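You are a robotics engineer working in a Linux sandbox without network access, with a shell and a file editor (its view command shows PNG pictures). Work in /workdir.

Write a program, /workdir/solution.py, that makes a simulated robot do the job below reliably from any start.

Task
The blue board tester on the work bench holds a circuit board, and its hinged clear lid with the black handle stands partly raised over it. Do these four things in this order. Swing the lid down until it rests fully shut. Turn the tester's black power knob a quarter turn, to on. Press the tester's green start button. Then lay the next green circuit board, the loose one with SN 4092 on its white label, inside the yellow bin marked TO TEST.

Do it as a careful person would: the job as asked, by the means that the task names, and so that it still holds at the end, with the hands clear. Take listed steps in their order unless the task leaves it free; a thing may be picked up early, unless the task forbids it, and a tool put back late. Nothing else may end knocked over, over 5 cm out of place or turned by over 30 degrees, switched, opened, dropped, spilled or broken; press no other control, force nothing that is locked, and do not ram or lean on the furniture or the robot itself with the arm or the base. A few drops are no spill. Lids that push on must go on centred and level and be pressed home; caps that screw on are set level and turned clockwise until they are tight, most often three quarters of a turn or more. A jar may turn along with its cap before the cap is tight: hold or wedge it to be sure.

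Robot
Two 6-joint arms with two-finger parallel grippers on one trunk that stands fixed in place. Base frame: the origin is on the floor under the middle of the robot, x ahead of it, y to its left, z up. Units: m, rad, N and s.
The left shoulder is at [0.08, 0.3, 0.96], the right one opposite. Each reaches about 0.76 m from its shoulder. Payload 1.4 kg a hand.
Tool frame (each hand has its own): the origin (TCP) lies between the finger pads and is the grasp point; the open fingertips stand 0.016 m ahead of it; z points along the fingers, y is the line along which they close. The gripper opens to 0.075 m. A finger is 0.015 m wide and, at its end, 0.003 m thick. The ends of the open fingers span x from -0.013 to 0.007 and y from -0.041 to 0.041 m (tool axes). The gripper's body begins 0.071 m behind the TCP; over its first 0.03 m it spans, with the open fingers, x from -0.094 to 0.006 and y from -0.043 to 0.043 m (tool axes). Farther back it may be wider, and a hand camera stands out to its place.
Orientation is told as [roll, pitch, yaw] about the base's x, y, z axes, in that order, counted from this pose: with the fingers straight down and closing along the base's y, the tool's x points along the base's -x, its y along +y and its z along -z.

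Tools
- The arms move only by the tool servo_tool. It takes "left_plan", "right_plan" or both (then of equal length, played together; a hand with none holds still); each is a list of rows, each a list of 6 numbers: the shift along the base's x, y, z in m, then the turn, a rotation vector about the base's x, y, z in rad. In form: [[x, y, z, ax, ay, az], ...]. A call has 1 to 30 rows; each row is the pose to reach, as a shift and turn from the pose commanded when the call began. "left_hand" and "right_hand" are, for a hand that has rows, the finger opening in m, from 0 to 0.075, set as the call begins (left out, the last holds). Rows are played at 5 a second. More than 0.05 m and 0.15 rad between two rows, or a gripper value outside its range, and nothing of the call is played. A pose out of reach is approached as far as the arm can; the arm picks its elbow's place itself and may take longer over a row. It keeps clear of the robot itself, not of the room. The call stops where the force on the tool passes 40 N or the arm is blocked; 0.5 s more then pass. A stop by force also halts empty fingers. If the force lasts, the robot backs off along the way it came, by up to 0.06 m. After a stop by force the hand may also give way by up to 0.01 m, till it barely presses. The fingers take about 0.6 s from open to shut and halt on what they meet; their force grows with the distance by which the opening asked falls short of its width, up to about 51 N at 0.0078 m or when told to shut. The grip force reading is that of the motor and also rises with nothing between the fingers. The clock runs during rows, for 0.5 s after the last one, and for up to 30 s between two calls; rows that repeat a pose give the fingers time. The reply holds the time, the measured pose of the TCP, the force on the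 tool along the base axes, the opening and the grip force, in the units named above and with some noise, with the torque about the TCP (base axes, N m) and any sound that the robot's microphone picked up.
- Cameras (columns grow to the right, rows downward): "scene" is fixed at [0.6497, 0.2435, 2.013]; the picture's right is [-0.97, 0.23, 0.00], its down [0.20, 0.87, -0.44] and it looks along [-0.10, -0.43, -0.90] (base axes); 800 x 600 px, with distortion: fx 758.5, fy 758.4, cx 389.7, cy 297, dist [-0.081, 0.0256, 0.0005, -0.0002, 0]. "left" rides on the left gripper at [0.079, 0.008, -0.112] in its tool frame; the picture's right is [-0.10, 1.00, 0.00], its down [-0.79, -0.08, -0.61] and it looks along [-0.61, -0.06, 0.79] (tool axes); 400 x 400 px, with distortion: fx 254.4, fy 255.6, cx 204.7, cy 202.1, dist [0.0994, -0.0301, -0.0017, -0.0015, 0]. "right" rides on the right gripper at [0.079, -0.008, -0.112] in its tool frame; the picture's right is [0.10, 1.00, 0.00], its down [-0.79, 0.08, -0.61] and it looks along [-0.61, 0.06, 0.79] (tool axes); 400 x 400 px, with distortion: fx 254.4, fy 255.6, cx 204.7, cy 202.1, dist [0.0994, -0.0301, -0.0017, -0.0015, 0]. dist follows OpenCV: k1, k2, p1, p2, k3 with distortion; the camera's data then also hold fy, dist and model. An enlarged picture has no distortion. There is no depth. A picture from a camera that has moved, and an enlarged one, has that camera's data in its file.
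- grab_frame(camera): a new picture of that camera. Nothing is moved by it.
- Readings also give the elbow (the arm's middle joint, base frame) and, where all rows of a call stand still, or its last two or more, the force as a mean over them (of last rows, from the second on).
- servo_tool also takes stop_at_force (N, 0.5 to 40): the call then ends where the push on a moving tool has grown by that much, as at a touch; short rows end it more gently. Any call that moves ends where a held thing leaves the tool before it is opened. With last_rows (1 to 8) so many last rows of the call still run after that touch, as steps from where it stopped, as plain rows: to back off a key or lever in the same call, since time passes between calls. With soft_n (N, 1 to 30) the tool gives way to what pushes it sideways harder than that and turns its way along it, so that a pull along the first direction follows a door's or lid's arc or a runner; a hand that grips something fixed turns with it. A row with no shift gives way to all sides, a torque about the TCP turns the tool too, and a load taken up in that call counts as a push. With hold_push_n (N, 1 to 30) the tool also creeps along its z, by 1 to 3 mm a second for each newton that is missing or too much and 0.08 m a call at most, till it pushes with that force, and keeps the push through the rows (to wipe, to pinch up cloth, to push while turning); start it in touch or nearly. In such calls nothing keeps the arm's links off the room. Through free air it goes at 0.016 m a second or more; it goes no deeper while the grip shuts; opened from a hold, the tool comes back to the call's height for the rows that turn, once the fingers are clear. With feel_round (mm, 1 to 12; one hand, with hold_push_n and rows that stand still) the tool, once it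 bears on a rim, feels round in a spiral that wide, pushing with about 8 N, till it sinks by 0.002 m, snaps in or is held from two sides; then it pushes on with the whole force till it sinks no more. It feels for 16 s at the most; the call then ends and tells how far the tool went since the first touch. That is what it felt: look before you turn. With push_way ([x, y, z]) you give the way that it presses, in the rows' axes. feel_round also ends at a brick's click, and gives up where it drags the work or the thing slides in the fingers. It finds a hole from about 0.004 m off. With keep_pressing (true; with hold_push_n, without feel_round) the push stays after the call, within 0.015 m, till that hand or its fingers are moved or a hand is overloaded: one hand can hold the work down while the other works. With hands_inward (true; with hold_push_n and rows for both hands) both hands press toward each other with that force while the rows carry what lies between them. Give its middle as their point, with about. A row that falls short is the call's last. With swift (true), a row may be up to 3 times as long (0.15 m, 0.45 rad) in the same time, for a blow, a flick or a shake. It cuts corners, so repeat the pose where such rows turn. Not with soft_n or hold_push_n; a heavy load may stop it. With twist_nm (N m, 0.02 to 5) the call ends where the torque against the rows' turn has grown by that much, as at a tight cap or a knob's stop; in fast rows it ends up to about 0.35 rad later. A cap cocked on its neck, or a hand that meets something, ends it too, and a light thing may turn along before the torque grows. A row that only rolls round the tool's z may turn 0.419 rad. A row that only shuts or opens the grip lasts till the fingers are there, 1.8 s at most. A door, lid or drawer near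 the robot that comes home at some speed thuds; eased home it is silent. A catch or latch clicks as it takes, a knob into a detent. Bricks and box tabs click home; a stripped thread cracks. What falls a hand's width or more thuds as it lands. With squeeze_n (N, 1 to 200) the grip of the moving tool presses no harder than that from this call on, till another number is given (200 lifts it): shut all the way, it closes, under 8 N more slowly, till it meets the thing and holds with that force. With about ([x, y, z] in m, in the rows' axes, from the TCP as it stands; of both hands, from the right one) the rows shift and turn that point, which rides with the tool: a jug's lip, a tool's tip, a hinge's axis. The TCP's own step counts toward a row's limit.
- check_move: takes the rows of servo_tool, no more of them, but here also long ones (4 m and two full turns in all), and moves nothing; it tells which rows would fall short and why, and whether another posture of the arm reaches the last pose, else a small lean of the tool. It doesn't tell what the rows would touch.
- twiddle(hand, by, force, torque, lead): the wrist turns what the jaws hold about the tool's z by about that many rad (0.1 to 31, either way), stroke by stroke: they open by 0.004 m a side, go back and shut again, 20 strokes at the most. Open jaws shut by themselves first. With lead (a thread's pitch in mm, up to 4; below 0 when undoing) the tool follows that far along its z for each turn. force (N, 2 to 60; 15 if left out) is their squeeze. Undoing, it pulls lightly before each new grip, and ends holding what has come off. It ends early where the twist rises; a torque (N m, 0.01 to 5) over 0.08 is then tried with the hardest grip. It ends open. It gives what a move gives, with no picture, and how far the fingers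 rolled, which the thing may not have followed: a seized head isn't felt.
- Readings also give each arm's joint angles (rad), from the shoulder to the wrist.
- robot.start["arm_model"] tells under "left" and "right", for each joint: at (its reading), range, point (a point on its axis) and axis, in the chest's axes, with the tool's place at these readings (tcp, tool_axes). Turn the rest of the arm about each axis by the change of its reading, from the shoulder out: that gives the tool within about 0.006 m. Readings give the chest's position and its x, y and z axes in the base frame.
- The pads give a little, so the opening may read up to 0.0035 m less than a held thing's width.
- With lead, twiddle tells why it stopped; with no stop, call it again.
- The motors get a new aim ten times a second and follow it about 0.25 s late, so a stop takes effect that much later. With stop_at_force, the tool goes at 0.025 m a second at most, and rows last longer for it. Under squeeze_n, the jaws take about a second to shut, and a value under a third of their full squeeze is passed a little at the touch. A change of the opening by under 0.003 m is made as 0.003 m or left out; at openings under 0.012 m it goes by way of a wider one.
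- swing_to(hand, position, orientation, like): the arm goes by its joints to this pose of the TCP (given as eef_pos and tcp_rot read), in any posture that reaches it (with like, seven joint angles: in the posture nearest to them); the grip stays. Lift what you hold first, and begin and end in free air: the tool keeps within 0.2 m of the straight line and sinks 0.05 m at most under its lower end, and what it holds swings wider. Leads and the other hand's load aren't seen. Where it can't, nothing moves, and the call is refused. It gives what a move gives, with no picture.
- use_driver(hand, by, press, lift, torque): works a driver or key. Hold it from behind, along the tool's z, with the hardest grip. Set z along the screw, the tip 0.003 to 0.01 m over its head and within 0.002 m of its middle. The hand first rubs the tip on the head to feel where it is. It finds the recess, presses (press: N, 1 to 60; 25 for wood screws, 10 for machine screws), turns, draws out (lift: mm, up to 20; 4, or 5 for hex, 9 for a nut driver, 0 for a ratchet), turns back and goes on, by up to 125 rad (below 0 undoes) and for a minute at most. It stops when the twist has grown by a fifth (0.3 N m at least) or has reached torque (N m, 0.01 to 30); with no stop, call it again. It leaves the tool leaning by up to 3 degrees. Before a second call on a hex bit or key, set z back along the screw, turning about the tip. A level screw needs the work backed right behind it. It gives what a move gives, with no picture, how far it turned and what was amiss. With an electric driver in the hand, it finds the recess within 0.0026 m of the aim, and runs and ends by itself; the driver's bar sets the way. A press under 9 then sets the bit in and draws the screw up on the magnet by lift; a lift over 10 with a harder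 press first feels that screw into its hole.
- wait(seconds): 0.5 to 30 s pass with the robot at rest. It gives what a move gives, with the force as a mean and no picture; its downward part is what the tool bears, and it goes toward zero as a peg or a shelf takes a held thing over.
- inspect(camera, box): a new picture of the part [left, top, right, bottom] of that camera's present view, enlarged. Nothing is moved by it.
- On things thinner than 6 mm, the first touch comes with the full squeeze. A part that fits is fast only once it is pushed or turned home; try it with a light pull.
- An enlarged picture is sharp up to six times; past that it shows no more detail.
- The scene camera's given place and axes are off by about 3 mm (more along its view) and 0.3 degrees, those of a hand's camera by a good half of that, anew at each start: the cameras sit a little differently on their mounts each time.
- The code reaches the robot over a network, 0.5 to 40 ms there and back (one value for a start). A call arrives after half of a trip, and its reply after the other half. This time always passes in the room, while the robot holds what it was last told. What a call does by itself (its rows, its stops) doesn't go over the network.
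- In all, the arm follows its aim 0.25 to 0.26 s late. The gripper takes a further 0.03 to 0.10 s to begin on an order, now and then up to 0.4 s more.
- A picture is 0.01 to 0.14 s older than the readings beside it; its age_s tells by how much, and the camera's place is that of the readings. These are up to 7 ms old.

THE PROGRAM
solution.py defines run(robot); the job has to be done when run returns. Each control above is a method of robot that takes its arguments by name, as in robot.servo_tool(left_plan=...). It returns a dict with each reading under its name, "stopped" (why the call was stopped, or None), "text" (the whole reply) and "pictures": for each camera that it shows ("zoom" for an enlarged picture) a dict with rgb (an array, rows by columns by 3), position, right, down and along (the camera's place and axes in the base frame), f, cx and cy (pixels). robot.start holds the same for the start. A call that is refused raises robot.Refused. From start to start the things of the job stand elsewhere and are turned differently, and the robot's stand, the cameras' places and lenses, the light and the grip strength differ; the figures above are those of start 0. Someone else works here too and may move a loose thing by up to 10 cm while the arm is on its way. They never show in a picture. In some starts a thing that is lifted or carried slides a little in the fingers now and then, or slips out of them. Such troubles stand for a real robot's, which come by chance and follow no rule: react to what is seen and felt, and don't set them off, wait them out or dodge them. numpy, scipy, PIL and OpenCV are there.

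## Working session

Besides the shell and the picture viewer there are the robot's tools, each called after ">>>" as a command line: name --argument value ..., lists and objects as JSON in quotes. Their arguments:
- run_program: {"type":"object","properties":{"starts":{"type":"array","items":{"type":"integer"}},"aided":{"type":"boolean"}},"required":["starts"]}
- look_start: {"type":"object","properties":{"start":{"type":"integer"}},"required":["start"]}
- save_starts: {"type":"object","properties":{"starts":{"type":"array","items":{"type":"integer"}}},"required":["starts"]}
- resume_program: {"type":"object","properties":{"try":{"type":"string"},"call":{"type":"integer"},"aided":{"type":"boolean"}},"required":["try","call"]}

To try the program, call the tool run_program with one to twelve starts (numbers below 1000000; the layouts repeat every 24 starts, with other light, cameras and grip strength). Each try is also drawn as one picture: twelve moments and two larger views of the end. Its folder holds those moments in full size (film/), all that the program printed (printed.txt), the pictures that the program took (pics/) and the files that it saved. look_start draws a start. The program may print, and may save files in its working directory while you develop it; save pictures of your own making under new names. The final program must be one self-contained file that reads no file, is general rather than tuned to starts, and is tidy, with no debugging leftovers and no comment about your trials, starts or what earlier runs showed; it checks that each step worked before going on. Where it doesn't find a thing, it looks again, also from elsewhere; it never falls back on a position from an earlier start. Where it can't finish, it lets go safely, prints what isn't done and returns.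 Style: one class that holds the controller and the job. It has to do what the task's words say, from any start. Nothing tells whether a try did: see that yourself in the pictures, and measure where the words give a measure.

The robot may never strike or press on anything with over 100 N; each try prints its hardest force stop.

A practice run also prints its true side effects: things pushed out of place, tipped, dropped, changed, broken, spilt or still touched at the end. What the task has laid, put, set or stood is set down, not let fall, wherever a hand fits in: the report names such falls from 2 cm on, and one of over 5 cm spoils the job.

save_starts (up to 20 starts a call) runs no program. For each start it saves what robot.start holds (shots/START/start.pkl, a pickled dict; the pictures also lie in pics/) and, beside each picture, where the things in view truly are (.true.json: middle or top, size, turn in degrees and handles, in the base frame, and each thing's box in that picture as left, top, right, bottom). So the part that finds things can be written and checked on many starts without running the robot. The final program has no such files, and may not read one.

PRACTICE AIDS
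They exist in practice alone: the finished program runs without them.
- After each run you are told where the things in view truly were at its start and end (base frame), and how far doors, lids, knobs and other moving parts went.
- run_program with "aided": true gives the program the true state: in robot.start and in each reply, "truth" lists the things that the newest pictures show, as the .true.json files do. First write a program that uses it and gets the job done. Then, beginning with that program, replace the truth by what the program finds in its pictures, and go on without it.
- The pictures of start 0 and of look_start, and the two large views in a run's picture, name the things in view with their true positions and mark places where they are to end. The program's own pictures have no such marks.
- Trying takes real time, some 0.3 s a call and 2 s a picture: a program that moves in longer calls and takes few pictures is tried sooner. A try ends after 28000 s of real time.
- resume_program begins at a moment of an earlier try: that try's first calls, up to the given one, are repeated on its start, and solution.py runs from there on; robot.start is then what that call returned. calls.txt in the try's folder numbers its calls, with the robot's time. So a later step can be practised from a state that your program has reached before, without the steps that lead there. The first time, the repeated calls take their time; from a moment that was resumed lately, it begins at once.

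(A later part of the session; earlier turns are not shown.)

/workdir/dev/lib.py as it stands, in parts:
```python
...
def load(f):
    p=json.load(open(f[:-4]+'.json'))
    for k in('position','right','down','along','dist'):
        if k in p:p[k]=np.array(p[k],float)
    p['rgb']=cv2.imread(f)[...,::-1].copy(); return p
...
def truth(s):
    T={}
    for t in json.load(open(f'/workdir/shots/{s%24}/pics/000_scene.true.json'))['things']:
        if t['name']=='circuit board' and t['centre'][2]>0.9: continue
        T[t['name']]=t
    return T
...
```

View /workdir/runs/025_start143402/fit_17_tester.jpg

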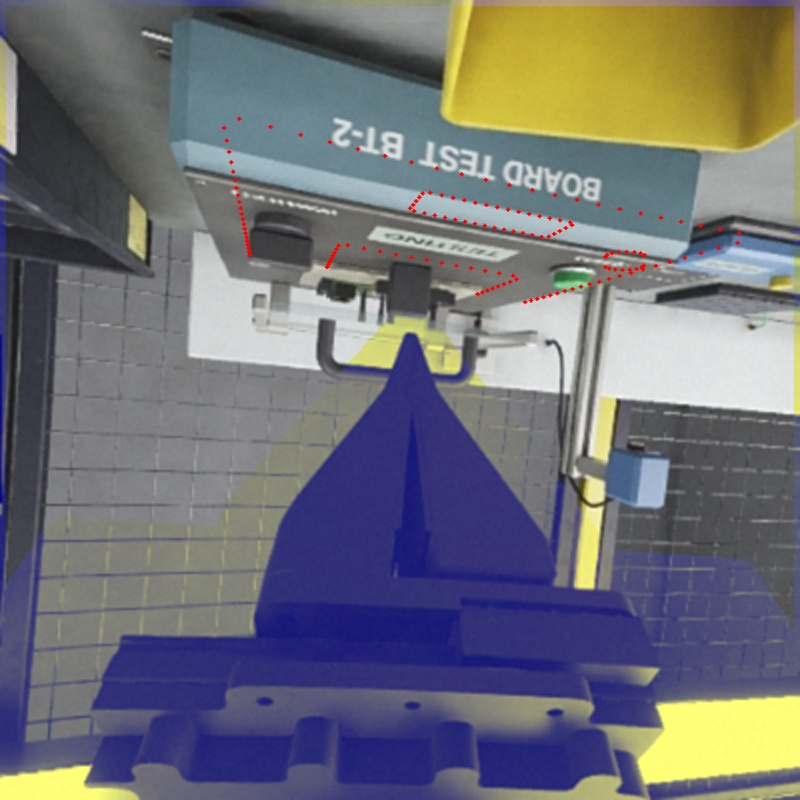

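>>> run_program --starts '[260000,261009,262018,263027,264036,265045,266054,267063,268072,269081,270090,271099]'

```text
start 260000: the program ran to its end; ended at 198 s after 112 calls; force stops 0; side effects: none; picture: runs/026_start260000/film.png
truly, at the start (base frame, m): tester lid middle [0.812, -0.25, 1.056], turned to 35.0 degrees (shut 0.0, open 100.0); tester power switch middle [0.647, -0.34, 0.966], turned to 0.0 degrees (shut 0.0, open 90.0); green start button middle [0.645, -0.16, 0.961], slid to -0.0 (shut 0.0, open 0.004); circuit board middle [0.482, 0.104, 0.887], turned -73.0 degrees; test bin top [0.492, -0.138, 0.884], turned -16.0 degrees; to test bin middle [0.492, -0.138, 0.91], turned -16.0 degrees; passed bin middle [0.68, 0.25, 0.91], turned -180.0 degrees; rework bin middle [0.68, 0.385, 0.91], turned -180.0 degrees
truly, at the end (base frame, m): tester lid middle [0.793, -0.25, 0.998], turned to 0.0 degrees (shut 0.0, open 100.0); tester power switch middle [0.647, -0.34, 0.966], turned to 89.4 degrees (shut 0.0, open 90.0); green start button middle [0.645, -0.16, 0.961], slid to -0.0 (shut 0.0, open 0.004); circuit board middle [0.496, -0.134, 0.891], turned -15.0 degrees; test bin top [0.492, -0.138, 0.884], turned -16.0 degrees
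truly, parts that move: tester lid turns from 0 (shut) to 100 (open) degrees: 35 at the start, -0 to 35 on the way, 0 at the end; tester power switch turns from 0 (shut) to 90 (open) degrees: 0 at the start, 0 to 90 on the way, 89.4 at the end; green start button slides from 0 (shut) to 4 (open) mm: -0 at the start, -0 to 4 on the way, -0 at the end; yellow read button slides from 0 (shut) to 4 (open) mm: -0 at the start, -0 to -0 on the way, -0 at the end
sim 198 s real 306 s

start 261009: the program ran to its end; ended at 158 s after 94 calls; force stops 0; side effects: none; picture: runs/026_start261009/film.png
truly, at the start (base frame, m): tester lid middle [0.812, -0.15, 1.056], turned to 35.0 degrees (shut 0.0, open 100.0); tester power switch middle [0.647, -0.24, 0.966], turned to 0.0 degrees (shut 0.0, open 90.0); green start button middle [0.645, -0.06, 0.961], slid to -0.0 (shut 0.0, open 0.004); circuit board middle [0.404, -0.228, 0.887], turned 70.0 degrees; test bin top [0.434, -0.404, 0.884], turned -84.0 degrees; to test bin middle [0.434, -0.404, 0.91], turned -84.0 degrees; passed bin middle [0.68, 0.35, 0.91], turned -180.0 degrees; yellow read button middle [0.745, 0.222, 0.914], slid to -0.0 (shut 0.0, open 0.004); rework bin middle [0.68, 0.485, 0.91], turned -180.0 degrees
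truly, at the end (base frame, m): tester lid middle [0.793, -0.15, 0.998], turned to 0.0 degrees (shut 0.0, open 100.0); tester power switch middle [0.647, -0.24, 0.966], turned to 90.0 degrees (shut 0.0, open 90.0); green start button middle [0.645, -0.06, 0.961], slid to -0.0 (shut 0.0, open 0.004); circuit board middle [0.443, -0.425, 0.891], turned 7.0 degrees; test bin top [0.434, -0.404, 0.884], turned -83.0 degrees; to test bin middle [0.434, -0.404, 0.91], turned -83.0 degrees
truly, parts that move: tester lid turns from 0 (shut) to 100 (open) degrees: 35 at the start, -0 to 35 on the way, 0 at the end; tester power switch turns from 0 (shut) to 90 (open) degrees: 0 at the start, 0 to 90 on the way, 90 at the end; green start button slides from 0 (shut) to 4 (open) mm: -0 at the start, -0 to 4 on the way, -0 at the end; yellow read button slides from 0 (shut) to 4 (open) mm: -0 at the start, -0 to -0 on the way, -0 at the end
sim 157 s real 253 s

start 262018: the program ran to its end; ended at 163 s after 96 calls; force stops 0; side effects: none; picture: runs/026_start262018/film.png
truly, at the start (base frame, m): tester lid middle [0.812, 0.15, 1.056], turned to 35.0 degrees (shut 0.0, open 100.0); tester power switch middle [0.647, 0.06, 0.966], turned to 0.0 degrees (shut 0.0, open 90.0); green start button middle [0.645, 0.24, 0.961], slid to -0.0 (shut 0.0, open 0.004); circuit board middle [0.379, 0.255, 0.887], turned -24.0 degrees; test bin top [0.455, -0.076, 0.884], turned -173.0 degrees; to test bin middle [0.455, -0.076, 0.91], turned -173.0 degrees; circuit board middle [0.668, -0.198, 0.918], turned 179.0 degrees; circuit board middle [0.668, -0.31, 0.918], turned 180.0 degrees; circuit board middle [0.668, -0.422, 0.918], turned -180.0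 degrees
truly, at the end (base frame, m): tester lid middle [0.793, 0.15, 0.998], turned to 0.0 degrees (shut 0.0, open 100.0); tester power switch middle [0.647, 0.06, 0.966], turned to 89.8 degrees (shut 0.0, open 90.0); green start button middle [0.645, 0.24, 0.961], slid to -0.0 (shut 0.0, open 0.004); circuit board middle [0.439, -0.099, 0.891], turned -82.0 degrees; test bin top [0.455, -0.076, 0.884], turned -173.0 degrees; white near button middle [0.394, -0.73, 0.904], slid to -0.0 (shut 0.0, open 0.004); black far button middle [0.394, -0.78, 0.904], slid to -0.0 (shut 0.0, open 0.004); drive switch middle [0.495, -0.735, 0.909], turned to 0.0 degrees (shut 0.0, open 90.0); clamp switch middle [0.495, -0.81, 0.909], turned to 0.0 degrees (shut 0.0, open 90.0)
truly, parts that move: tester lid turns from 0 (shut) to 100 (open) degrees: 35 at the start, -0 to 35 on the way, 0 at the end; tester power switch turns from 0 (shut) to 90 (open) degrees: 0 at the start, 0 to 89.8 on the way, 89.8 at the end; green start button slides from 0 (shut) to 4 (open) mm: -0 at the start, -0 to 4 on the way, -0 at the end; drive switch turns from 0 (shut) to 90 (open) degrees: 0 at the start, 0 to 0 on the way, 0 at the end; clamp switch turns from 0 (shut) to 90 (open) degrees: 0 at the start, 0 to 0 on the way, 0 at the end; white near button slides from 0 (shut) to 4 (open) mm: -0 at the start, -0 to -0 on the way, -0 at the end; black far button slides from 0 (shut) to 4 (open) mm: -0 at the start, -0 to -0 on the way, -0 at the end
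sim 163 s real 258 s

start 263027: the program ran to its end; ended at 177 s after 98 calls; force stops 0; side effects: none; picture: runs/026_start263027/film.png
truly, at the start (base frame, m): tester lid middle [0.812, -0.1, 1.056], turned to 35.0 degrees (shut 0.0, open 100.0); tester power switch middle [0.647, -0.19, 0.966], turned to 0.0 degrees (shut 0.0, open 90.0); green start button middle [0.645, -0.01, 0.961], slid to -0.0 (shut 0.0, open 0.004); circuit board middle [0.517, 0.13, 0.887], turned -165.0 degrees; test bin top [0.472, -0.115, 0.884], turned -115.0 degrees; to test bin middle [0.472, -0.115, 0.91], turned -115.0 degrees; passed bin middle [0.68, 0.4, 0.91], turned -180.0 degrees; circuit board middle [0.668, -0.448, 0.918], turned 179.0 degrees; yellow read button middle [0.745, 0.272, 0.914], slid to -0.0 (shut 0.0, open 0.004)
truly, at the end (base frame, m): tester lid middle [0.793, -0.1, 0.998], turned to 0.0 degrees (shut 0.0, open 100.0); tester power switch middle [0.647, -0.19, 0.966], turned to 90.0 degrees (shut 0.0, open 90.0); green start button middle [0.645, -0.01, 0.961], slid to -0.0 (shut 0.0, open 0.004); circuit board middle [0.471, -0.114, 0.891], turned 155.0 degrees; test bin top [0.472, -0.115, 0.884], turned -115.0 degrees
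truly, parts that move: tester lid turns from 0 (shut) to 100 (open) degrees: 35 at the start, -0 to 35 on the way, 0 at the end; tester power switch turns from 0 (shut) to 90 (open) degrees: 0 at the start, 0 to 90 on the way, 90 at the end; green start button slides from 0 (shut) to 4 (open) mm: -0 at the start, -0 to 4 on the way, -0 at the end; yellow read button slides from 0 (shut) to 4 (open) mm: -0 at the start, -0 to -0 on the way, -0 at the end
sim 177 s real 253 s

start 264036: the program ran to its end; ended at 171 s after 98 calls; force stops 0; side effects: none; picture: runs/026_start264036/film.png
truly, at the start (base frame, m): tester lid middle [0.812, 0.15, 1.056], turned to 35.0 degrees (shut 0.0, open 100.0); tester power switch middle [0.647, 0.06, 0.966], turned to 0.0 degrees (shut 0.0, open 90.0); green start button middle [0.645, 0.24, 0.961], slid to -0.0 (shut 0.0, open 0.004); circuit board middle [0.372, -0.02, 0.887], turned -87.0 degrees; test bin top [0.525, -0.06, 0.884], turned 91.0 degrees; to test bin middle [0.525, -0.06, 0.91], turned 91.0 degrees; circuit board middle [0.668, -0.198, 0.918], turned 179.0 degrees; circuit board middle [0.668, -0.31, 0.918], turned 180.0 degrees; circuit board middle [0.668, -0.422, 0.918], turned -180.0 degrees
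truly, at the end (base frame, m): tester lid middle [0.793, 0.15, 0.998], turned to -0.0 degrees (shut 0.0, open 100.0); tester power switch middle [0.647, 0.06, 0.966], turned to 89.6 degrees (shut 0.0, open 90.0); green start button middle [0.645, 0.24, 0.961], slid to -0.0 (shut 0.0, open 0.004); circuit board middle [0.535, -0.042, 0.891], turned -178.0 degrees; test bin top [0.525, -0.06, 0.884], turned 91.0 degrees; white near button middle [0.394, -0.73, 0.904], slid to -0.0 (shut 0.0, open 0.004); black far button middle [0.394, -0.78, 0.904], slid to -0.0 (shut 0.0, open 0.004); drive switch middle [0.495, -0.735, 0.909], turned to 0.0 degrees (shut 0.0, open 90.0)
truly, parts that move: tester lid turns from 0 (shut) to 100 (open) degrees: 35 at the start, -0 to 35 on the way, -0 at the end; tester power switch turns from 0 (shut) to 90 (open) degrees: 0 at the start, 0 to 89.6 on the way, 89.6 at the end; green start button slides from 0 (shut) to 4 (open) mm: -0 at the start, -0 to 4 on the way, -0 at the end; white near button slides from 0 (shut) to 4 (open) mm: -0 at the start, -0 to -0 on the way, -0 at the end; black far button slides from 0 (shut) to 4 (open) mm: -0 at the start, -0 to -0 on the way, -0 at the end; drive switch turns from 0 (shut) to 90 (open) degrees: 0 at the start, 0 to 0 on the way, 0 at the end; clamp switch turns from 0 (shut) to 90 (open) degrees: 0 at the start, 0 to 0 on the way, 0 at the end; yellow read button slides from 0 (shut) to 4 (open) mm: -0 at the start, -0 to -0 on the way, -0 at the end
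sim 170 s real 258 s

start 265045: the program ran to its end; ended at 160 s after 95 calls; force stops 0; side effects: none; picture: runs/026_start265045/film.png
truly, at the start (base frame, m): tester lid middle [0.812, -0.15, 1.056], turned to 35.0 degrees (shut 0.0, open 100.0); tester power switch middle [0.647, -0.24, 0.966], turned to 0.0 degrees (shut 0.0, open 90.0); green start button middle [0.645, -0.06, 0.961], slid to -0.0 (shut 0.0, open 0.004); circuit board middle [0.452, -0.045, 0.887], turned 63.0 degrees; test bin top [0.459, -0.219, 0.884], turned -26.0 degrees; to test bin middle [0.459, -0.219, 0.91], turned -26.0 degrees; passed bin middle [0.68, 0.35, 0.91], turned -180.0 degrees; circuit board middle [0.668, -0.498, 0.918], turned 179.0 degrees; rework bin middle [0.68, 0.485, 0.91], turned -180.0 degrees
truly, at the end (base frame, m): tester lid middle [0.793, -0.15, 0.998], turned to 0.0 degrees (shut 0.0, open 100.0); tester power switch middle [0.647, -0.24, 0.966], turned to 90.0 degrees (shut 0.0, open 90.0); green start button middle [0.645, -0.06, 0.961], slid to -0.0 (shut 0.0, open 0.004); circuit board middle [0.472, -0.228, 0.891], turned 63.0 degrees; test bin top [0.459, -0.219, 0.884], turned -26.0 degrees; to test bin middle [0.459, -0.219, 0.91], turned -26.0 degrees
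truly, parts that move: tester lid turns from 0 (shut) to 100 (open) degrees: 35 at the start, -0 to 35 on the way, 0 at the end; tester power switch turns from 0 (shut) to 90 (open) degrees: 0 at the start, 0 to 90 on the way, 90 at the end; green start button slides from 0 (shut) to 4 (open) mm: -0 at the start, -0 to 4 on the way, -0 at the end; yellow read button slides from 0 (shut) to 4 (open) mm: -0 at the start, -0 to -0 on the way, -0 at the end
sim 159 s real 228 s

start 266054: the program ran to its end; ended at 149 s after 91 calls; force stops 0; side effects: none; picture: runs/026_start266054/film.png
truly, at the start (base frame, m): tester lid middle [0.812, -0.25, 1.056], turned to 35.0 degrees (shut 0.0, open 100.0); tester power switch middle [0.647, -0.34, 0.966], turned to 0.0 degrees (shut 0.0, open 90.0); green start button middle [0.645, -0.16, 0.961], slid to -0.0 (shut 0.0, open 0.004); circuit board middle [0.373, -0.072, 0.887], turned 179.0 degrees; test bin top [0.468, -0.288, 0.884], turned 138.0 degrees; to test bin middle [0.468, -0.288, 0.91], turned 138.0 degrees; passed bin middle [0.68, 0.25, 0.91], turned -180.0 degrees; rework bin middle [0.68, 0.385, 0.91], turned -180.0 degrees; circuit board middle [0.668, -0.598, 0.918], turned 179.0 degrees
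truly, at the end (base frame, m): tester lid middle [0.793, -0.25, 0.998], turned to -0.0 degrees (shut 0.0, open 100.0); tester power switch middle [0.647, -0.34, 0.966], turned to 89.9 degrees (shut 0.0, open 90.0); green start button middle [0.645, -0.16, 0.961], slid to -0.0 (shut 0.0, open 0.004); circuit board middle [0.451, -0.273, 0.891], turned -132.0 degrees; test bin top [0.468, -0.288, 0.884], turned 138.0 degrees; to test bin middle [0.468, -0.288, 0.91], turned 138.0 degrees
truly, parts that move: tester lid turns from 0 (shut) to 100 (open) degrees: 35 at the start, -0 to 35 on the way, -0 at the end; tester power switch turns from 0 (shut) to 90 (open) degrees: 0 at the start, 0 to 89.9 on the way, 89.9 at the end; green start button slides from 0 (shut) to 4 (open) mm: -0 at the start, -0 to 4 on the way, -0 at the end; yellow read button slides from 0 (shut) to 4 (open) mm: -0 at the start, -0 to -0 on the way, -0 at the end
sim 149 s real 227 s

start 267063: the program ran to its end; ended at 165 s after 98 calls; force stops 0; side effects: none; picture: runs/026_start267063/film.png
truly, at the start (base frame, m): tester lid middle [0.812, -0.25, 1.056], turned to 35.0 degrees (shut 0.0, open 100.0); tester power switch middle [0.647, -0.34, 0.966], turned to 0.0 degrees (shut 0.0, open 90.0); green start button middle [0.645, -0.16, 0.961], slid to -0.0 (shut 0.0, open 0.004); circuit board middle [0.443, 0.059, 0.887], turned -39.0 degrees; test bin top [0.529, -0.344, 0.884], turned 98.0 degrees; to test bin middle [0.529, -0.344, 0.91], turned 98.0 degrees; passed bin middle [0.68, 0.25, 0.91], turned -180.0 degrees; rework bin middle [0.68, 0.385, 0.91], turned -180.0 degrees
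truly, at the end (base frame, m): tester lid middle [0.793, -0.25, 0.998], turned to 0.0 degrees (shut 0.0, open 100.0); tester power switch middle [0.647, -0.34, 0.966], turned to 89.7 degrees (shut 0.0, open 90.0); green start button middle [0.645, -0.16, 0.961], slid to -0.0 (shut 0.0, open 0.004); circuit board middle [0.54, -0.36, 0.891], turned -83.0 degrees; test bin top [0.53, -0.343, 0.884], turned 98.0 degrees; to test bin middle [0.53, -0.343, 0.91], turned 98.0 degrees
truly, parts that move: tester lid turns from 0 (shut) to 100 (open) degrees: 35 at the start, -0 to 35 on the way, 0 at the end; tester power switch turns from 0 (shut) to 90 (open) degrees: 0 at the start, 0 to 89.7 on the way, 89.7 at the end; green start button slides from 0 (shut) to 4 (open) mm: -0 at the start, -0 to 4 on the way, -0 at the end; yellow read button slides from 0 (shut) to 4 (open) mm: -0 at the start, -0 to -0 on the way, -0 at the end
sim 165 s real 253 s

start 268072: the program ran to its end; ended at 157 s after 96 calls; force stops 0; side effects: none; picture: runs/026_start268072/film.png
truly, at the start (base frame, m): tester lid middle [0.812, 0.15, 1.056], turned to 35.0 degrees (shut 0.0, open 100.0); tester power switch middle [0.647, 0.06, 0.966], turned to 0.0 degrees (shut 0.0, open 90.0); green start button middle [0.645, 0.24, 0.961], slid to -0.0 (shut 0.0, open 0.004); circuit board middle [0.538, 0.377, 0.887], turned 64.0 degrees; test bin top [0.456, 0.1, 0.884], turned 112.0 degrees; to test bin middle [0.456, 0.1, 0.91], turned 112.0 degrees; circuit board middle [0.668, -0.198, 0.918], turned 179.0 degrees
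truly, at the end (base frame, m): tester lid middle [0.793, 0.15, 0.998], turned to 0.0 degrees (shut 0.0, open 100.0); tester power switch middle [0.647, 0.06, 0.966], turned to 90.0 degrees (shut 0.0, open 90.0); green start button middle [0.645, 0.24, 0.961], slid to -0.0 (shut 0.0, open 0.004); circuit board middle [0.48, 0.086, 0.891], turned 21.0 degrees; test bin top [0.456, 0.1, 0.884], turned 112.0 degrees; white near button middle [0.394, -0.73, 0.904], slid to -0.0 (shut 0.0, open 0.004); black far button middle [0.394, -0.78, 0.904], slid to -0.0 (shut 0.0, open 0.004); drive switch middle [0.495, -0.735, 0.909], turned to 0.0 degrees (shut 0.0, open 90.0); clamp switch middle [0.495, -0.81, 0.909], turned to 0.0 degrees (shut 0.0, open 90.0)
truly, parts that move: tester lid turns from 0 (shut) to 100 (open) degrees: 35 at the start, -0 to 35 on the way, 0 at the end; tester power switch turns from 0 (shut) to 90 (open) degrees: 0 at the start, 0 to 90 on the way, 90 at the end; green start button slides from 0 (shut) to 4 (open) mm: -0 at the start, -0 to 4 on the way, -0 at the end; yellow read button slides from 0 (shut) to 4 (open) mm: -0 at the start, -0 to -0 on the way, -0 at the end; white near button slides from 0 (shut) to 4 (open) mm: -0 at the start, -0 to -0 on the way, -0 at the end; black far button slides from 0 (shut) to 4 (open) mm: -0 at the start, -0 to -0 on the way, -0 at the end; drive switch turns from 0 (shut) to 90 (open) degrees: 0 at the start, 0 to 0 on the way, 0 at the end; clamp switch turns from 0 (shut) to 90 (open) degrees: 0 at the start, 0 to 0 on the way, 0 at the end
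sim 156 s real 236 s

start 269081: the program ran to its end; ended at 144 s after 103 calls; force stops 0; side effects: none; picture: runs/026_start269081/film.png
truly, at the start (base frame, m): tester lid middle [0.812, -0.25, 1.056], turned to 35.0 degrees (shut 0.0, open 100.0); tester power switch middle [0.647, -0.34, 0.966], turned to 0.0 degrees (shut 0.0, open 90.0); green start button middle [0.645, -0.16, 0.961], slid to -0.0 (shut 0.0, open 0.004); circuit board middle [0.519, 0.053, 0.887], turned -138.0 degrees; test bin top [0.536, -0.167, 0.884], turned 94.0 degrees; to test bin middle [0.536, -0.167, 0.91], turned 94.0 degrees; passed bin middle [0.68, 0.25, 0.91], turned -180.0 degrees; rework bin middle [0.68, 0.385, 0.91], turned -180.0 degrees
truly, at the end (base frame, m): tester lid middle [0.793, -0.25, 0.998], turned to 0.0 degrees (shut 0.0, open 100.0); tester power switch middle [0.647, -0.34, 0.966], turned to 89.6 degrees (shut 0.0, open 90.0); green start button middle [0.645, -0.16, 0.961], slid to -0.0 (shut 0.0, open 0.004); circuit board middle [0.611, 0.021, 0.887], turned -153.0 degrees; test bin top [0.536, -0.167, 0.884], turned 94.0 degrees
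truly, parts that move: tester lid turns from 0 (shut) to 100 (open) degrees: 35 at the start, -0 to 35 on the way, 0 at the end; tester power switch turns from 0 (shut) to 90 (open) degrees: 0 at the start, 0 to 89.6 on the way, 89.6 at the end; green start button slides from 0 (shut) to 4 (open) mm: -0 at the start, -0 to 4 on the way, -0 at the end; yellow read button slides from 0 (shut) to 4 (open) mm: -0 at the start, -0 to -0 on the way, -0 at the end
Trouble: the board can't be reached where it lies.
Trouble: the board can't be reached where it lies.
Trouble: the board can't be reached where it lies.
Trouble: the board can't be reached where it lies.
Trouble: the board can't be reached where it lies.
Not done: lay the board in the bin.
sim 139 s real 260 s

start 270090: the program ran to its end; ended at 164 s after 95 calls; force stops 0; side effects: none; picture: runs/026_start270090/film.png
truly, at the start (base frame, m): tester lid middle [0.812, 0.15, 1.056], turned to 35.0 degrees (shut 0.0, open 100.0); tester power switch middle [0.647, 0.06, 0.966], turned to 0.0 degrees (shut 0.0, open 90.0); green start button middle [0.645, 0.24, 0.961], slid to -0.0 (shut 0.0, open 0.004); circuit board middle [0.389, 0.466, 0.887], turned -3.0 degrees; test bin top [0.464, 0.111, 0.884], turned -34.0 degrees; to test bin middle [0.464, 0.111, 0.91], turned -34.0 degrees; circuit board middle [0.668, -0.198, 0.918], turned 179.0 degrees
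truly, at the end (base frame, m): tester lid middle [0.793, 0.15, 0.998], turned to -0.0 degrees (shut 0.0, open 100.0); tester power switch middle [0.647, 0.06, 0.966], turned to 89.7 degrees (shut 0.0, open 90.0); green start button middle [0.645, 0.24, 0.961], slid to -0.0 (shut 0.0, open 0.004); circuit board middle [0.46, 0.107, 0.891], turned -124.0 degrees; test bin top [0.464, 0.111, 0.884], turned -34.0 degrees; white near button middle [0.394, -0.73, 0.904], slid to -0.0 (shut 0.0, open 0.004); black far button middle [0.394, -0.78, 0.904], slid to -0.0 (shut 0.0, open 0.004); drive switch middle [0.495, -0.735, 0.909], turned to 0.0 degrees (shut 0.0, open 90.0); clamp switch middle [0.495, -0.81, 0.909], turned to 0.0 degrees (shut 0.0, open 90.0)
truly, parts that move: tester lid turns from 0 (shut) to 100 (open) degrees: 35 at the start, -0 to 35 on the way, -0 at the end; tester power switch turns from 0 (shut) to 90 (open) degrees: 0 at the start, 0 to 89.7 on the way, 89.7 at the end; green start button slides from 0 (shut) to 4 (open) mm: -0 at the start, -0 to 4 on the way, -0 at the end; yellow read button slides from 0 (shut) to 4 (open) mm: -0 at the start, -0 to -0 on the way, -0 at the end; white near button slides from 0 (shut) to 4 (open) mm: -0 at the start, -0 to -0 on the way, -0 at the end; black far button slides from 0 (shut) to 4 (open) mm: -0 at the start, -0 to -0 on the way, -0 at the end; drive switch turns from 0 (shut) to 90 (open) degrees: 0 at the start, 0 to 0 on the way, 0 at the end; clamp switch turns from 0 (shut) to 90 (open) degrees: 0 at the start, 0 to 0 on the way, 0 at the end
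sim 163 s real 247 s

start 271099: the program ran to its end; ended at 177 s after 97 calls; force stops 0; side effects: none; picture: runs/026_start271099/film.png
truly, at the start (base frame, m): tester lid middle [0.812, -0.1, 1.056], turned to 35.0 degrees (shut 0.0, open 100.0); tester power switch middle [0.647, -0.19, 0.966], turned to 0.0 degrees (shut 0.0, open 90.0); green start button middle [0.645, -0.01, 0.961], slid to -0.0 (shut 0.0, open 0.004); circuit board middle [0.374, -0.186, 0.887], turned 136.0 degrees; test bin top [0.423, -0.493, 0.884], turned 151.0 degrees; to test bin middle [0.423, -0.493, 0.91], turned 151.0 degrees; passed bin middle [0.68, 0.4, 0.91], turned -180.0 degrees; circuit board middle [0.668, -0.448, 0.918], turned 179.0 degrees; yellow read button middle [0.745, 0.272, 0.914], slid to -0.0 (shut 0.0, open 0.004)
truly, at the end (base frame, m): tester lid middle [0.793, -0.1, 0.998], turned to -0.0 degrees (shut 0.0, open 100.0); tester power switch middle [0.647, -0.19, 0.966], turned to 90.0 degrees (shut 0.0, open 90.0); green start button middle [0.645, -0.01, 0.961], slid to -0.0 (shut 0.0, open 0.004); circuit board middle [0.423, -0.494, 0.891], turned -120.0 degrees; test bin top [0.423, -0.493, 0.884], turned 151.0 degrees; to test bin middle [0.423, -0.493, 0.91], turned 151.0 degrees
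truly, parts that move: tester lid turns from 0 (shut) to 100 (open) degrees: 35 at the start, -0 to 35 on the way, -0 at the end; tester power switch turns from 0 (shut) to 90 (open) degrees: 0 at the start, 0 to 90 on the way, 90 at the end; green start button slides from 0 (shut) to 4 (open) mm: -0 at the start, -0 to 4 on the way, -0 at the end; yellow read button slides from 0 (shut) to 4 (open) mm: -0 at the start, -0 to -0 on the way, -0 at the end
sim 177 s real 263 s
```

View /workdir/runs/026_start269081/film.png

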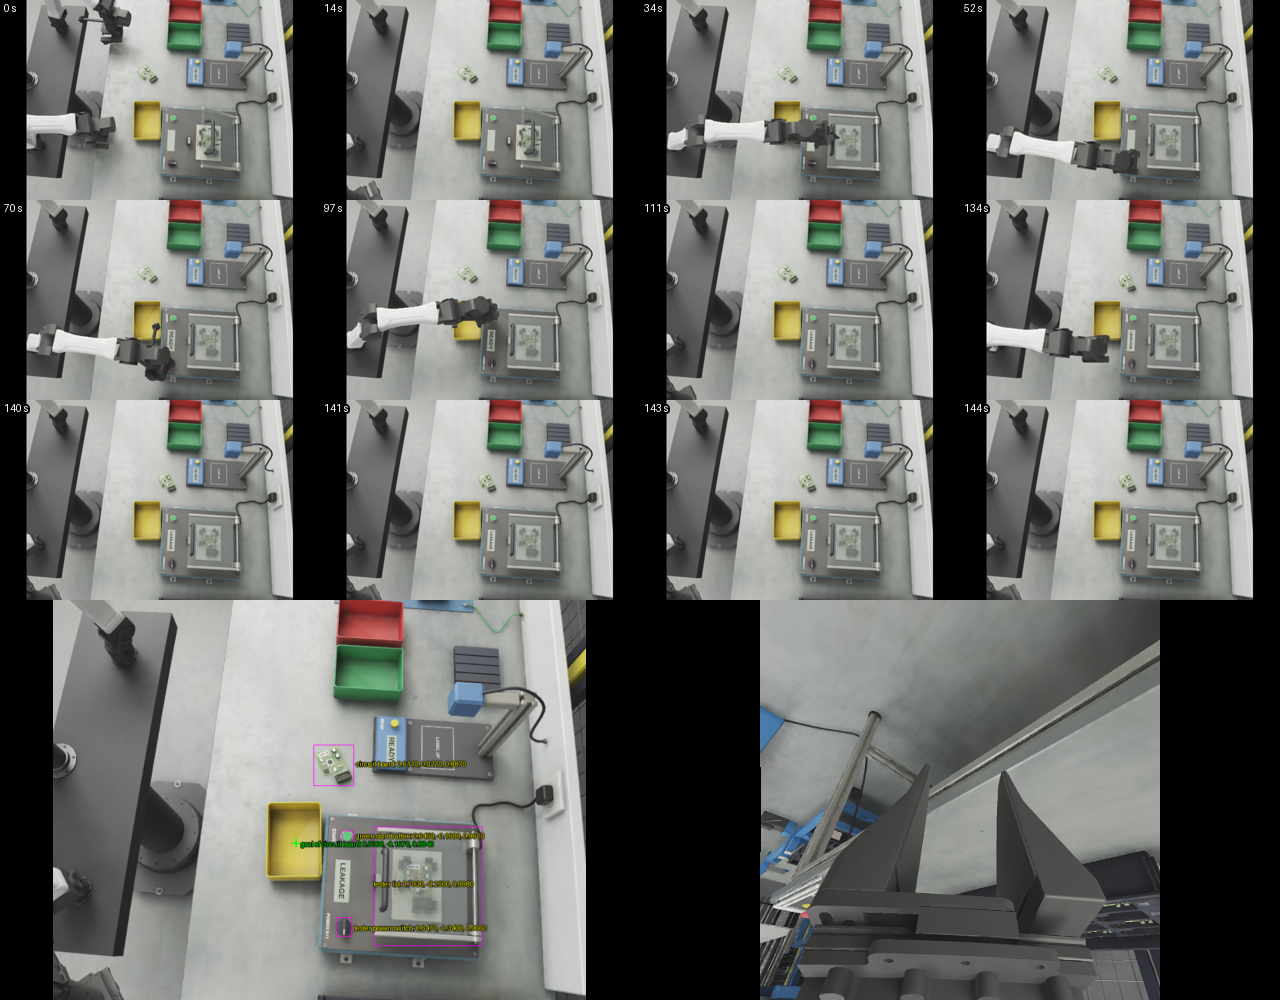

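```bash
cd /workdir; python3 dev/summ.py runs/026_start* | cut -c1-260; awk '$1>110' runs/026_start269081/log.txt | cut -c1-170 | head -40; cat dev/off.py; cat dev/p3.py
```

```text
026_start260000 L38 L38 <c> L-0 H-0 P0 <c> P90 P90 <c> P90 D.31 21:.58/.92 22:.54/.91 23:.55/.88 24:.55/.88 <stopped in row 7> 27:.45/.91 28:.45/.91 29:.56/.90 30:.56/.90 31:.67/.83 32:.68/.80 | tes0.98 bis1.00 teh0.74 bos0.91 bih1.00 
026_start261009 L35 L35 <c> L0 H-1 P0 <c> P90 P90 <c> P90 D.30 21:.78/.91 22:.78/.93 23:.76/.91 24:.76/.91 25:.59/.90 26:.58/.92 | tes0.97 bis1.00 teh0.77 bos0.93 bih0.97 
026_start262018 L35 L35 <c> L0 H-0 P0 <c> P90 P90 <c> P90 D.30 21:.86/.75 22:.86/.74 23:.82/.82 24:.82/.82 25:.59/.84 26:.59/.77 | tes0.97 bis0.98 teh0.77 bos0.94 bih1.00 
026_start263027 L35 L35 <c> L-0 H-0 P0 <c> P90 P90 <c> P90 D.30 22:.85/.86 23:.85/.86 24:.78/.90 25:.78/.90 26:.66/.70 27:.65/.82 | tes0.95 bis1.00 teh0.73 bos0.94 bih1.00 
026_start264036 L34 L34 <c> L0 H-0 P2 <c> P90 P90 <c> P90 D.30 21:.85/.78 22:.78/.80 23:.83/.77 24:.83/.78 25:.64/.72 26:.65/.79 | tes0.98 bis0.77 teh0.80 bos0.90 bih1.00 
026_start265045 L34 L34 <c> L-0 H-0 P0 <c> P90 P90 <c> P90 D.30 21:.85/.88 22:.85/.88 23:.68/.93 24:.68/.93 25:.58/.95 26:.57/.95 | tes0.92 bis0.93 teh0.76 bos0.94 bih0.97 
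026_start266054 L34 L34 <c> L-0 H-0 P0 <c> P90 P90 <c> P90 D.31 21:.85/.89 22:.85/.89 23:.85/.93 24:.85/.93 25:.64/.94 26:.64/.88 | tes0.98 bis0.98 teh0.73 bos0.92 bih0.94 
026_start267063 L34 L34 <c> L-0 H-0 P0 <c> P92 P92 <c> P92 D.32 21:.58/.92 22:.58/.92 23:.57/.93 24:.57/.93 25:.67/.89 26:.67/.86 | tes0.98 bis0.71 teh0.79 bos0.98 bih1.00 
026_start268072 L35 L34 <c> L0 H-0 P0 <c> P92 P92 <c> P92 D.31 21:.86/.70 22:.86/.70 23:.82/.86 24:.82/.87 25:.58/.73 26:.58/.85 | tes0.95 bis1.00 teh0.80 bos0.96 bih0.95 
026_start269081 L35 L34 <c> L0 H-0 P2 <c> P92 P92 <c> P92 D.31 21:.85/.81 22:.85/.85 23:.83/.01 24:.78/.93 REJECT | tes0.97 bis1.00 teh0.74 bos0.93 Trouble: the board can't be reached where it lies. / Trouble: the board can't be reached where it lies. / Troubl
026_start270090 L35 L35 <c> L0 H-0 P0 <c> P88 P88 <c> P88 D.31 21:.78/.89 22:.78/.89 23:.65/.94 24:.65/.94 25:.56/.90 26:.57/.90 | tes0.97 bis0.98 teh0.78 bos0.94 bih0.97 
026_start271099 L35 L35 <c> L-0 H-0 P0 <c> P90 P90 <c> P90 D.30 22:.85/.77 23:.85/.76 24:.85/.86 25:.85/.86 26:.64/.85 27:.64/.81 | tes0.97 bis0.86 teh0.75 bos0.90 bih1.00 
 110.6   FIT 19 bin None seen 1.00 m 1.00 d [-0.4 -0.9 -0.4] [ 0.1  0.0 -0.2] at [ 533.5 -169.9  883.8] -85.9
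 110.6   FIT 20 board None seen 0.86 m 0.93 d [ 1.1 -2.0  0.9] [-0.0  0.0 -0.2] at [517.1  49.1 885.1] -138.5
 113.8 r grip/pick_up n 6 p [ 214.1 -483.9 1023.1] err [-0.2  0.1  4.1] r0.8 F [ 0  1 -1] gap 40.0    
 117.9 r transit/pick_up n 18 p [ 454.3 -326.7 1042.9] err [ -44.3 -312.8   59.0] r42.8 F [-3  0 -2] gap 40.0    
 122.0 r transit/pick_up n 18 p [498.3 -14.2 984.0] err [-0.3 -0.3  0.1] r0.3 F [-4 -2 -1] gap 40.0    
 122.0   FIT 21 board right seen 0.85 m 0.81 d [-3.3 -5.4  5.0] [0.3 0.6 0.6] at [512.0  44.4 889.4] -137.9
 122.0   FIT 22 board right seen 0.85 m 0.85 d [-4.6 -7.6  4.7] [ 0.4  0.7 -1.4] at [512.2  44.7 889.2] -137.6
 122.0   ERROR True [-3.8  5.2 11.3] [-1.3 -3.6 -1.4]
 124.1 r line/close_in n 6 p [542.3  23.4 969.8] err [ 0.7 -0.7  0.8] r0.2 F [-6 -5 -2] gap 40.0    
 125.9 r line/close_in n 6 p [542.2  24.7 935.0] err [0.6 0.6 1.0] r0.3 F [0 0 2] gap 40.0    
 125.9   FIT 23 board right seen 0.83 m 0.01 d [-0.0  0.0 -0.0] [0.0 0.0 0.0] at [517.1  49.1 884.3] -138.5
 125.9   FIT 24 board right seen 0.78 m 0.93 d [-1.8 -0.3  0.6] [ 0.4 -0.6 -1.1] at [608.3  17.4 885.5] -153.4
 125.9   ERROR False [-3.8  5.2 11.3] [-1.3 -3.6 -1.4]
 128.1 r grip/pick_up n 6 p [539.3  19.3 939.6] err [0.5 0.5 0.8] r0.2 F [0 0 1] gap 40.0    
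 130.1 r line/pick_up n 7 p [ 543.4   23.7 1005.1] err [ 1.9 -0.4  1.0] r0.2 F [9 5 4] gap 40.0    
 134.2 r transit/park n 18 p [ 505.8 -306.9 1031.4] err [291.5 177.1  12.4] r54.9 F [2 0 0] gap 40.0    
 138.4 r transit/park n 18 p [ 214.8 -482.5 1023.4] err [0.5 1.5 4.4] r0.8 F [ 2 -1  2] gap 40.0    
 139.1   FIT 25 bin None seen 1.00 m 1.00 d [ 0.2  0.4 -0.1] [0.1 0.0 0.5] at [ 533.5 -170.1  884.2] 94.0
 139.1   FIT 26 board None seen 0.86 m 0.94 d [ 1.0 -1.6  0.2] [-0.0  0.0  0.9] at [608.3  16.9 884.5] -153.3
 139.1   FIT 27 bin None seen 1.00 m 1.00 d [ 0.8 -1.7  0.0] [0.0 0.0 0.3] at [ 533.5 -170.1  884.3] -86.0
 139.1   FIT 28 board None seen 0.86 m 0.93 d [ 0.9 -2.2  0.2] [-0.0  0.0 -0.2] at [608.3  16.9 884.4] -153.3
 139.1   FIT 29 bin None seen 1.00 m 1.00 d [ 0.5 -0.7 -0.4] [0.1 0.0 0.2] at [ 533.5 -169.9  883.8] -86.0
 139.1   FIT 30 board None seen 0.86 m 0.94 d [ 1.2 -1.9  0.2] [-0.0  0.0  0.9] at [608.3  16.9 884.5] -153.3
 139.1   FIT 31 bin None seen 1.00 m 1.00 d [ 0.9 -0.5 -0.4] [ 0.1  0.0 -0.1] at [ 533.5 -169.9  883.8] -86.0
 139.1   FIT 32 board None seen 0.86 m 0.94 d [ 1.1 -2.2  0.2] [-0.0  0.0  0.3] at [608.3  16.9 884.5] -153.3
 139.1   FIT 33 bin None seen 1.00 m 1.00 d [ 0.9 -0.9 -0.4] [0.1 0.0 0.6] at [ 533.5 -169.9  883.8] 94.0
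 139.1   FIT 34 board None seen 0.86 m 0.94 d [ 1.2 -1.9  0.3] [-0.0  0.0  0.5] at [608.3  16.8 884.5] -153.3
 139.1   FIT 35 bin None seen 1.00 m 1.00 d [ 0.5 -0.6 -0.4] [ 0.1  0.0 -0.4] at [ 533.5 -169.9  883.8] -86.0
 139.1   FIT 36 board None seen 0.86 m 0.94 d [ 0.6 -1.9  0.3] [-0.0  0.0 -0.2] at [608.3  16.8 884.6] -153.3
import sys,pickle,time,numpy as np,cv2,importlib
sys.path.insert(0,'/workdir/dev')
from lib import load,truth
import main
from main import *
np.set_printoptions(precision=1,suppress=True,linewidth=170,floatmode='fixed')
class Fake:
    Refused=Exception
    def __init__(s,n): s.start=pickle.load(open(f'/workdir/shots/{n%24}/start.pkl','rb'))
def true_things(J,s):
    T=truth(s); b=T['circuit board']; k=T['to test bin']
    return dict(tester=J.frame([.76,T['tester lid']['centre'][1],.955]),board=J.frame([*b['centre'][:2],.88],J.turn('Z',b['yaw'])),bin=J.frame([*k['centre'][:2],.88],J.turn('Z',k['yaw'])))
def draw(J,rgb,view,model,pose,k=2,im=None,col=(0,0,255)):
    if im is None:
        im=rgb[...,::-1].copy(); im[view['mask']>0,0]=120; im=cv2.resize(im,None,fx=k,fy=k,interpolation=cv2.INTER_CUBIC)
    for u in J.outline(view,model,pose)[1]:
        if np.isfinite(u).all(): cv2.circle(im,tuple((((u+.5)*k-.5)*16).astype(int).tolist()),20,col,-1,cv2.LINE_AA,4)
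    return im
def review(J,v):
    p=dict(rgb=v['rgb'],position=v['camera'][:3,3],right=v['camera'][:3,0],down=v['camera'][:3,1],along=v['camera'][:3,2],f=v['focal'][0],fy=v['focal'][1],cx=v['centre'][0],cy=v['centre'][1],dist=v['lens'])
    w=J.view(p); w['mask']=v['mask']; w['hand']=v['hand']; w['rgb']=v['rgb']; return w
from off import *
import sys
rng=np.random.default_rng(int(sys.argv[1])); N=int(sys.argv[2])
J=TesterJob(Fake(0)); C=np.linalg.inv(J.reading('right'))@J.view(J.robot.start['pictures']['right'])['camera']
cam=J.view(J.robot.start['pictures']['right'],'right')
g,w,_=J.grasps(); out=[]
for n in range(N):
    if n<24 and sys.argv[1]=='0': J.things=true_things(J,n)
    else:
        while 1:
            k=np.array([rng.uniform(.385,.54),rng.uniform(-.5,.15)]); b=np.array([rng.uniform(.365,.55),k[1]+rng.uniform(0,.42)])
            if np.linalg.norm(k-b)>.155 and -.3<b[1]<.5: break
        ty=np.clip(round((k[1]+rng.uniform(-.05,.35))/.05)*.05,-.25,.35)
        J.things=dict(tester=J.frame([.76,ty,.955]),board=J.frame([*b,.88],J.turn('Z',rng.uniform(0,360))),bin=J.frame([*k,.88],J.turn('Z',rng.uniform(0,360))))
    B=J.things['board']; costs=np.array([J.route_costs(h,B[None])[0] for h in HANDS]); s,i=np.unravel_index(costs.argmin(),costs.shape); h=HANDS[s]; pose=B@g[i]
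    J.now[h+'_finger_gap']=w[i]+OPENING
    def seen(p):
        v=dict(cam,camera=p@C); return np.isfinite(J.sample(v,0,J.outline(v,J.models['board'],B)[1])).mean()
    new=J.lookout(h,pose); old=J.raised(pose@J.frame([.01,0,-.06]),.065)
    out.append((costs.min(),seen(old),seen(new),seen(J.raised(pose,.03)),J.cost(h,new[None],J.gap(h))[0],J.cost(h,old[None],J.gap(h))[0]))
    if costs.min()>14 or out[-1][2]<.4 or out[-1][4]>5: print(n,h,'ty %.2f'%J.things['tester'][1,3],(B[:2,3]*1e3).round(),'%.0f'%J.yaw(B),(J.things['bin'][:2,3]*1e3).round(),'%.0f'%J.yaw(J.things['bin']),np.round(out[-1],2).tolist())
o=np.array(out); print('quantiles'); [print(q,np.round(np.quantile(o,q,axis=0),2).tolist()) for q in(0,.05,.5,.95,1)]
```

```bash
cd /workdir; awk '$1>115 && $1<160' runs/026_start260000/log.txt | cut -c1-175 | sed 's/  */ /g' | head -30; for d in runs/0{16,19,20,24,25,26}_start*; do awk -v d=$d '/FIT .* board None/ {gsub(/.* at /,""); a[n++]=$0} END {if (n>2) {printf "%s:", d; for(i=0;i<n && i<3;i++) printf " %s |", a[i]; print ""}}' $d/log.txt; done; python3 - <<'E'
import pickle,numpy as np,sys
sys.path.insert(0,'/workdir/dev')
from lib import truth
P=np.array([pickle.load(open(f'/workdir/shots/{n}/start.pkl','rb'))['pictures']['scene']['position'] for n in range(24)]); print(P.round(2).tolist())
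print([[*np.round(truth(n)['circuit board']['centre'][:2],2).tolist(), round(truth(n)['tester lid']['centre'][1],2)] for n in range(24)])
E
ls shots | tr '\n' ' '
```

```text
 119.0 r transit/pick_up n 20 p [ 489.4 -272.8 1042.8] err [ 38.5 -379.9 67.7] r30.0 F [-4 -1 -2] gap 56.9 
 123.5 r transit/pick_up n 20 p [451.2 107.4 976.0] err [0.3 0.3 0.9] r0.3 F [-3 -5 -1] gap 56.9 
 123.5 FIT 21 board right seen 0.58 m 0.92 d [-2.0 9.3 3.5] [ 1.9 3.3 -0.5] at [474.7 119.3 877.5] -73.4
 123.5 FIT 22 board right seen 0.54 m 0.91 d [ 2.4 -5.4 2.7] [1.5 3.0 1.6] at [474.7 119.3 877.4] -73.6
 123.5 ERROR True [ 8.3 -5.2 -17.6] [-4.8 -0.4 1.9]
 125.9 r line/close_in n 7 p [506.6 121.8 957.9] err [ 0.9 -2.2 -2.5] r0.4 F [-8 -9 -4] gap 56.9 
 127.6 r line/close_in n 6 p [504.8 123.9 925.3] err [-0.9 -0.1 -0.1] r0.3 F [5 6 1] gap 56.9 
 127.6 FIT 23 board right seen 0.55 m 0.88 d [1.6 0.2 0.2] [ 0.1 -0.4 -0.2] at [484.4 107.3 875.6] -73.1
 127.6 FIT 24 board right seen 0.55 m 0.88 d [-1.1 -0.2 0.3] [ 0.1 -0.5 -0.3] at [484.2 107.2 875.6] -73.1
 127.6 ERROR True [ 6.7 -5.4 -17.9] [-4.9 0.0 2.1]
 129.9 r line/close_in n 6 p [505.6 123.0 908.7] err [-0.1 -1.0 -0.6] r0.3 F [4 5 0] gap 56.9 
 129.9 SLACK [[-5, -17, -14, -12, -4, -7], [2, 13, 10, 10, 4, 3]]
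 131.6 r line/close_in n 6 p [505.8 124.8 895.4] err [0.1 0.8 0.1] r0.4 F [6 8 2] gap 56.9 
 134.6 r grip/close_in n 6 p [505.8 125.0 894.9] err [ 0.1 1.0 -0.4] r0.4 F [3 3 0] gap 33.8 
 137.5 r line/pick_up n 9 p [505.7 123.5 965.8] err [-0.0 0.0 0.6] r0.1 F [-5 -6 -2] gap 0.0 stopped in row 7 (right hand): the held thing left the tool; the commanded pose
 142.3 r transit/park n 21 p [ 532.8 -265.5 1053.6] err [318.8 218.1 34.6] r46.6 F [4 1 2] gap 0.0 
 147.0 r transit/park n 21 p [ 212.0 -482.2 1017.9] err [-2.0 1.4 -1.1] r0.3 F [1 0 1] gap 0.0 
 147.8 FIT 25 bin None seen 1.00 m 1.00 d [-1.5 -0.1 2.9] [0.0 0.0 0.2] at [ 493.0 -134.8 878.4] 164.7
 147.8 FIT 26 board None seen 0.78 m 0.94 d [-0.2 -0.5 0.7] [ 0.0 -0.0 1.5] at [492.0 113.2 876.2] -71.7
 151.2 r grip/pick_up n 6 p [ 211.3 -481.5 1017.9] err [-2.7 2.1 -1.1] r0.4 F [1 1 0] gap 56.9 
 155.8 r transit/pick_up n 20 p [ 496.7 -271.9 1042.5] err [ 35.4 -382.5 65.6] r30.5 F [-5 -2 -3] gap 56.9 
runs/016_start44: [432.8 -17.5 887.6] -3.0 | [432.2 -16.8 887.4] -3.3 | [ 463.8 -402.4  891.2] -55.6 |
runs/019_start42: [388.9 455.1 881.7] -3.3 | [375.0 505.9 881.1] -9.3 | [459.2 112.4 886.0] -123.7 |
runs/025_start165821: [458.0 179.1 876.4] -91.3 | [479.5  98.6 876.1] -90.8 | [402.9 -74.7 879.5] -169.5 |
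runs/026_start260000: [482.5 106.9 876.5] -72.9 | [492.0 113.2 876.2] -71.7 | [ 497.1 -130.5  879.8] -15.2 |
runs/026_start269081: [517.1  49.1 885.1] -138.5 | [608.3  16.9 884.5] -153.3 | [608.3  16.9 884.4] -153.3 |
[[0.65, 0.24, 2.01], [0.5, 0.19, 1.99], [0.64, -0.07, 2.03], [0.63, 0.27, 1.97], [0.56, 0.37, 1.95], [0.17, 0.11, 1.93], [0.61, 0.33, 1.97], [0.48, -0.28, 2.04], [0.71, -0.19, 2.0], [0.7, -0.2, 2.05], [0.57, 0.37, 1.94], [0.8, -0.21, 1.92], [0.42, -0.02, 2.0], [0.54, 0.18, 2.0], [0.61, 0.19, 2.0], [0.53, 0.02, 2.06], [0.18, 0.23, 1.98], [0.51, 0.19, 2.01], [0.51, 0.34, 2.06], [0.67, -0.3, 2.08], [0.84, -0.2, 2.03], [0.83, 0.17, 2.01], [0.72, 0.23, 1.97], [0.58, 0.22, 1.97]]
[[0.46, -0.08, -0.2], [0.47, 0.09, 0.15], [0.46, 0.14, -0.15], [0.38, 0.09, -0.25], [0.47, 0.26, 0.15], [0.46, 0.18, 0.15], [0.44, 0.29, 0.15], [0.43, -0.12, -0.2], [0.48, 0.1, -0.25], [0.4, -0.23, -0.15], [0.38, 0.26, 0.15], [0.52, 0.13, -0.1], [0.37, -0.02, 0.15], [0.45, -0.04, -0.15], [0.37, -0.07, -0.25], [0.44, 0.06, -0.25], [0.54, 0.38, 0.15], [0.52, 0.05, -0.25], [0.39, 0.47, 0.15], [0.37, -0.19, -0.1], [0.43, -0.02, -0.1], [0.43, 0.2, 0.35], [0.51, 0.02, -0.25], [0.54, -0.0, -0.1]]
0 1 10 11 12 13 14 15 16 17 18 19 2 20 21 22 23 3 4 5 5532 6 7 8 9 awk: fatal: cannot open file `runs/020_start10094/log.txt' for reading: No such file or directory
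awk: fatal: cannot open file `runs/020_start1011/log.txt' for reading: No such file or directory
awk: fatal: cannot open file `runs/020_start11209/log.txt' for reading: No such file or directory
awk: fatal: cannot open file `runs/020_start12322/log.txt' for reading: No such file or directory
awk: fatal: cannot open file `runs/020_start2203/log.txt' for reading: No such file or directory
awk: fatal: cannot open file `runs/020_start3307/log.txt' for reading: No such file or directory
awk: fatal: cannot open file `runs/020_start4421/log.txt' for reading: No such file or directory
awk: fatal: cannot open file `runs/020_start5532/log.txt' for reading: No such file or directory
awk: fatal: cannot open file `runs/020_start6647/log.txt' for reading: No such file or directory
awk: fatal: cannot open file `runs/020_start7758/log.txt' for reading: No such file or directory
awk: fatal: cannot open file `runs/020_start8864/log.txt' for reading: No such file or directory
awk: fatal: cannot open file `runs/020_start9975/log.txt' for reading: No such file or directory
```

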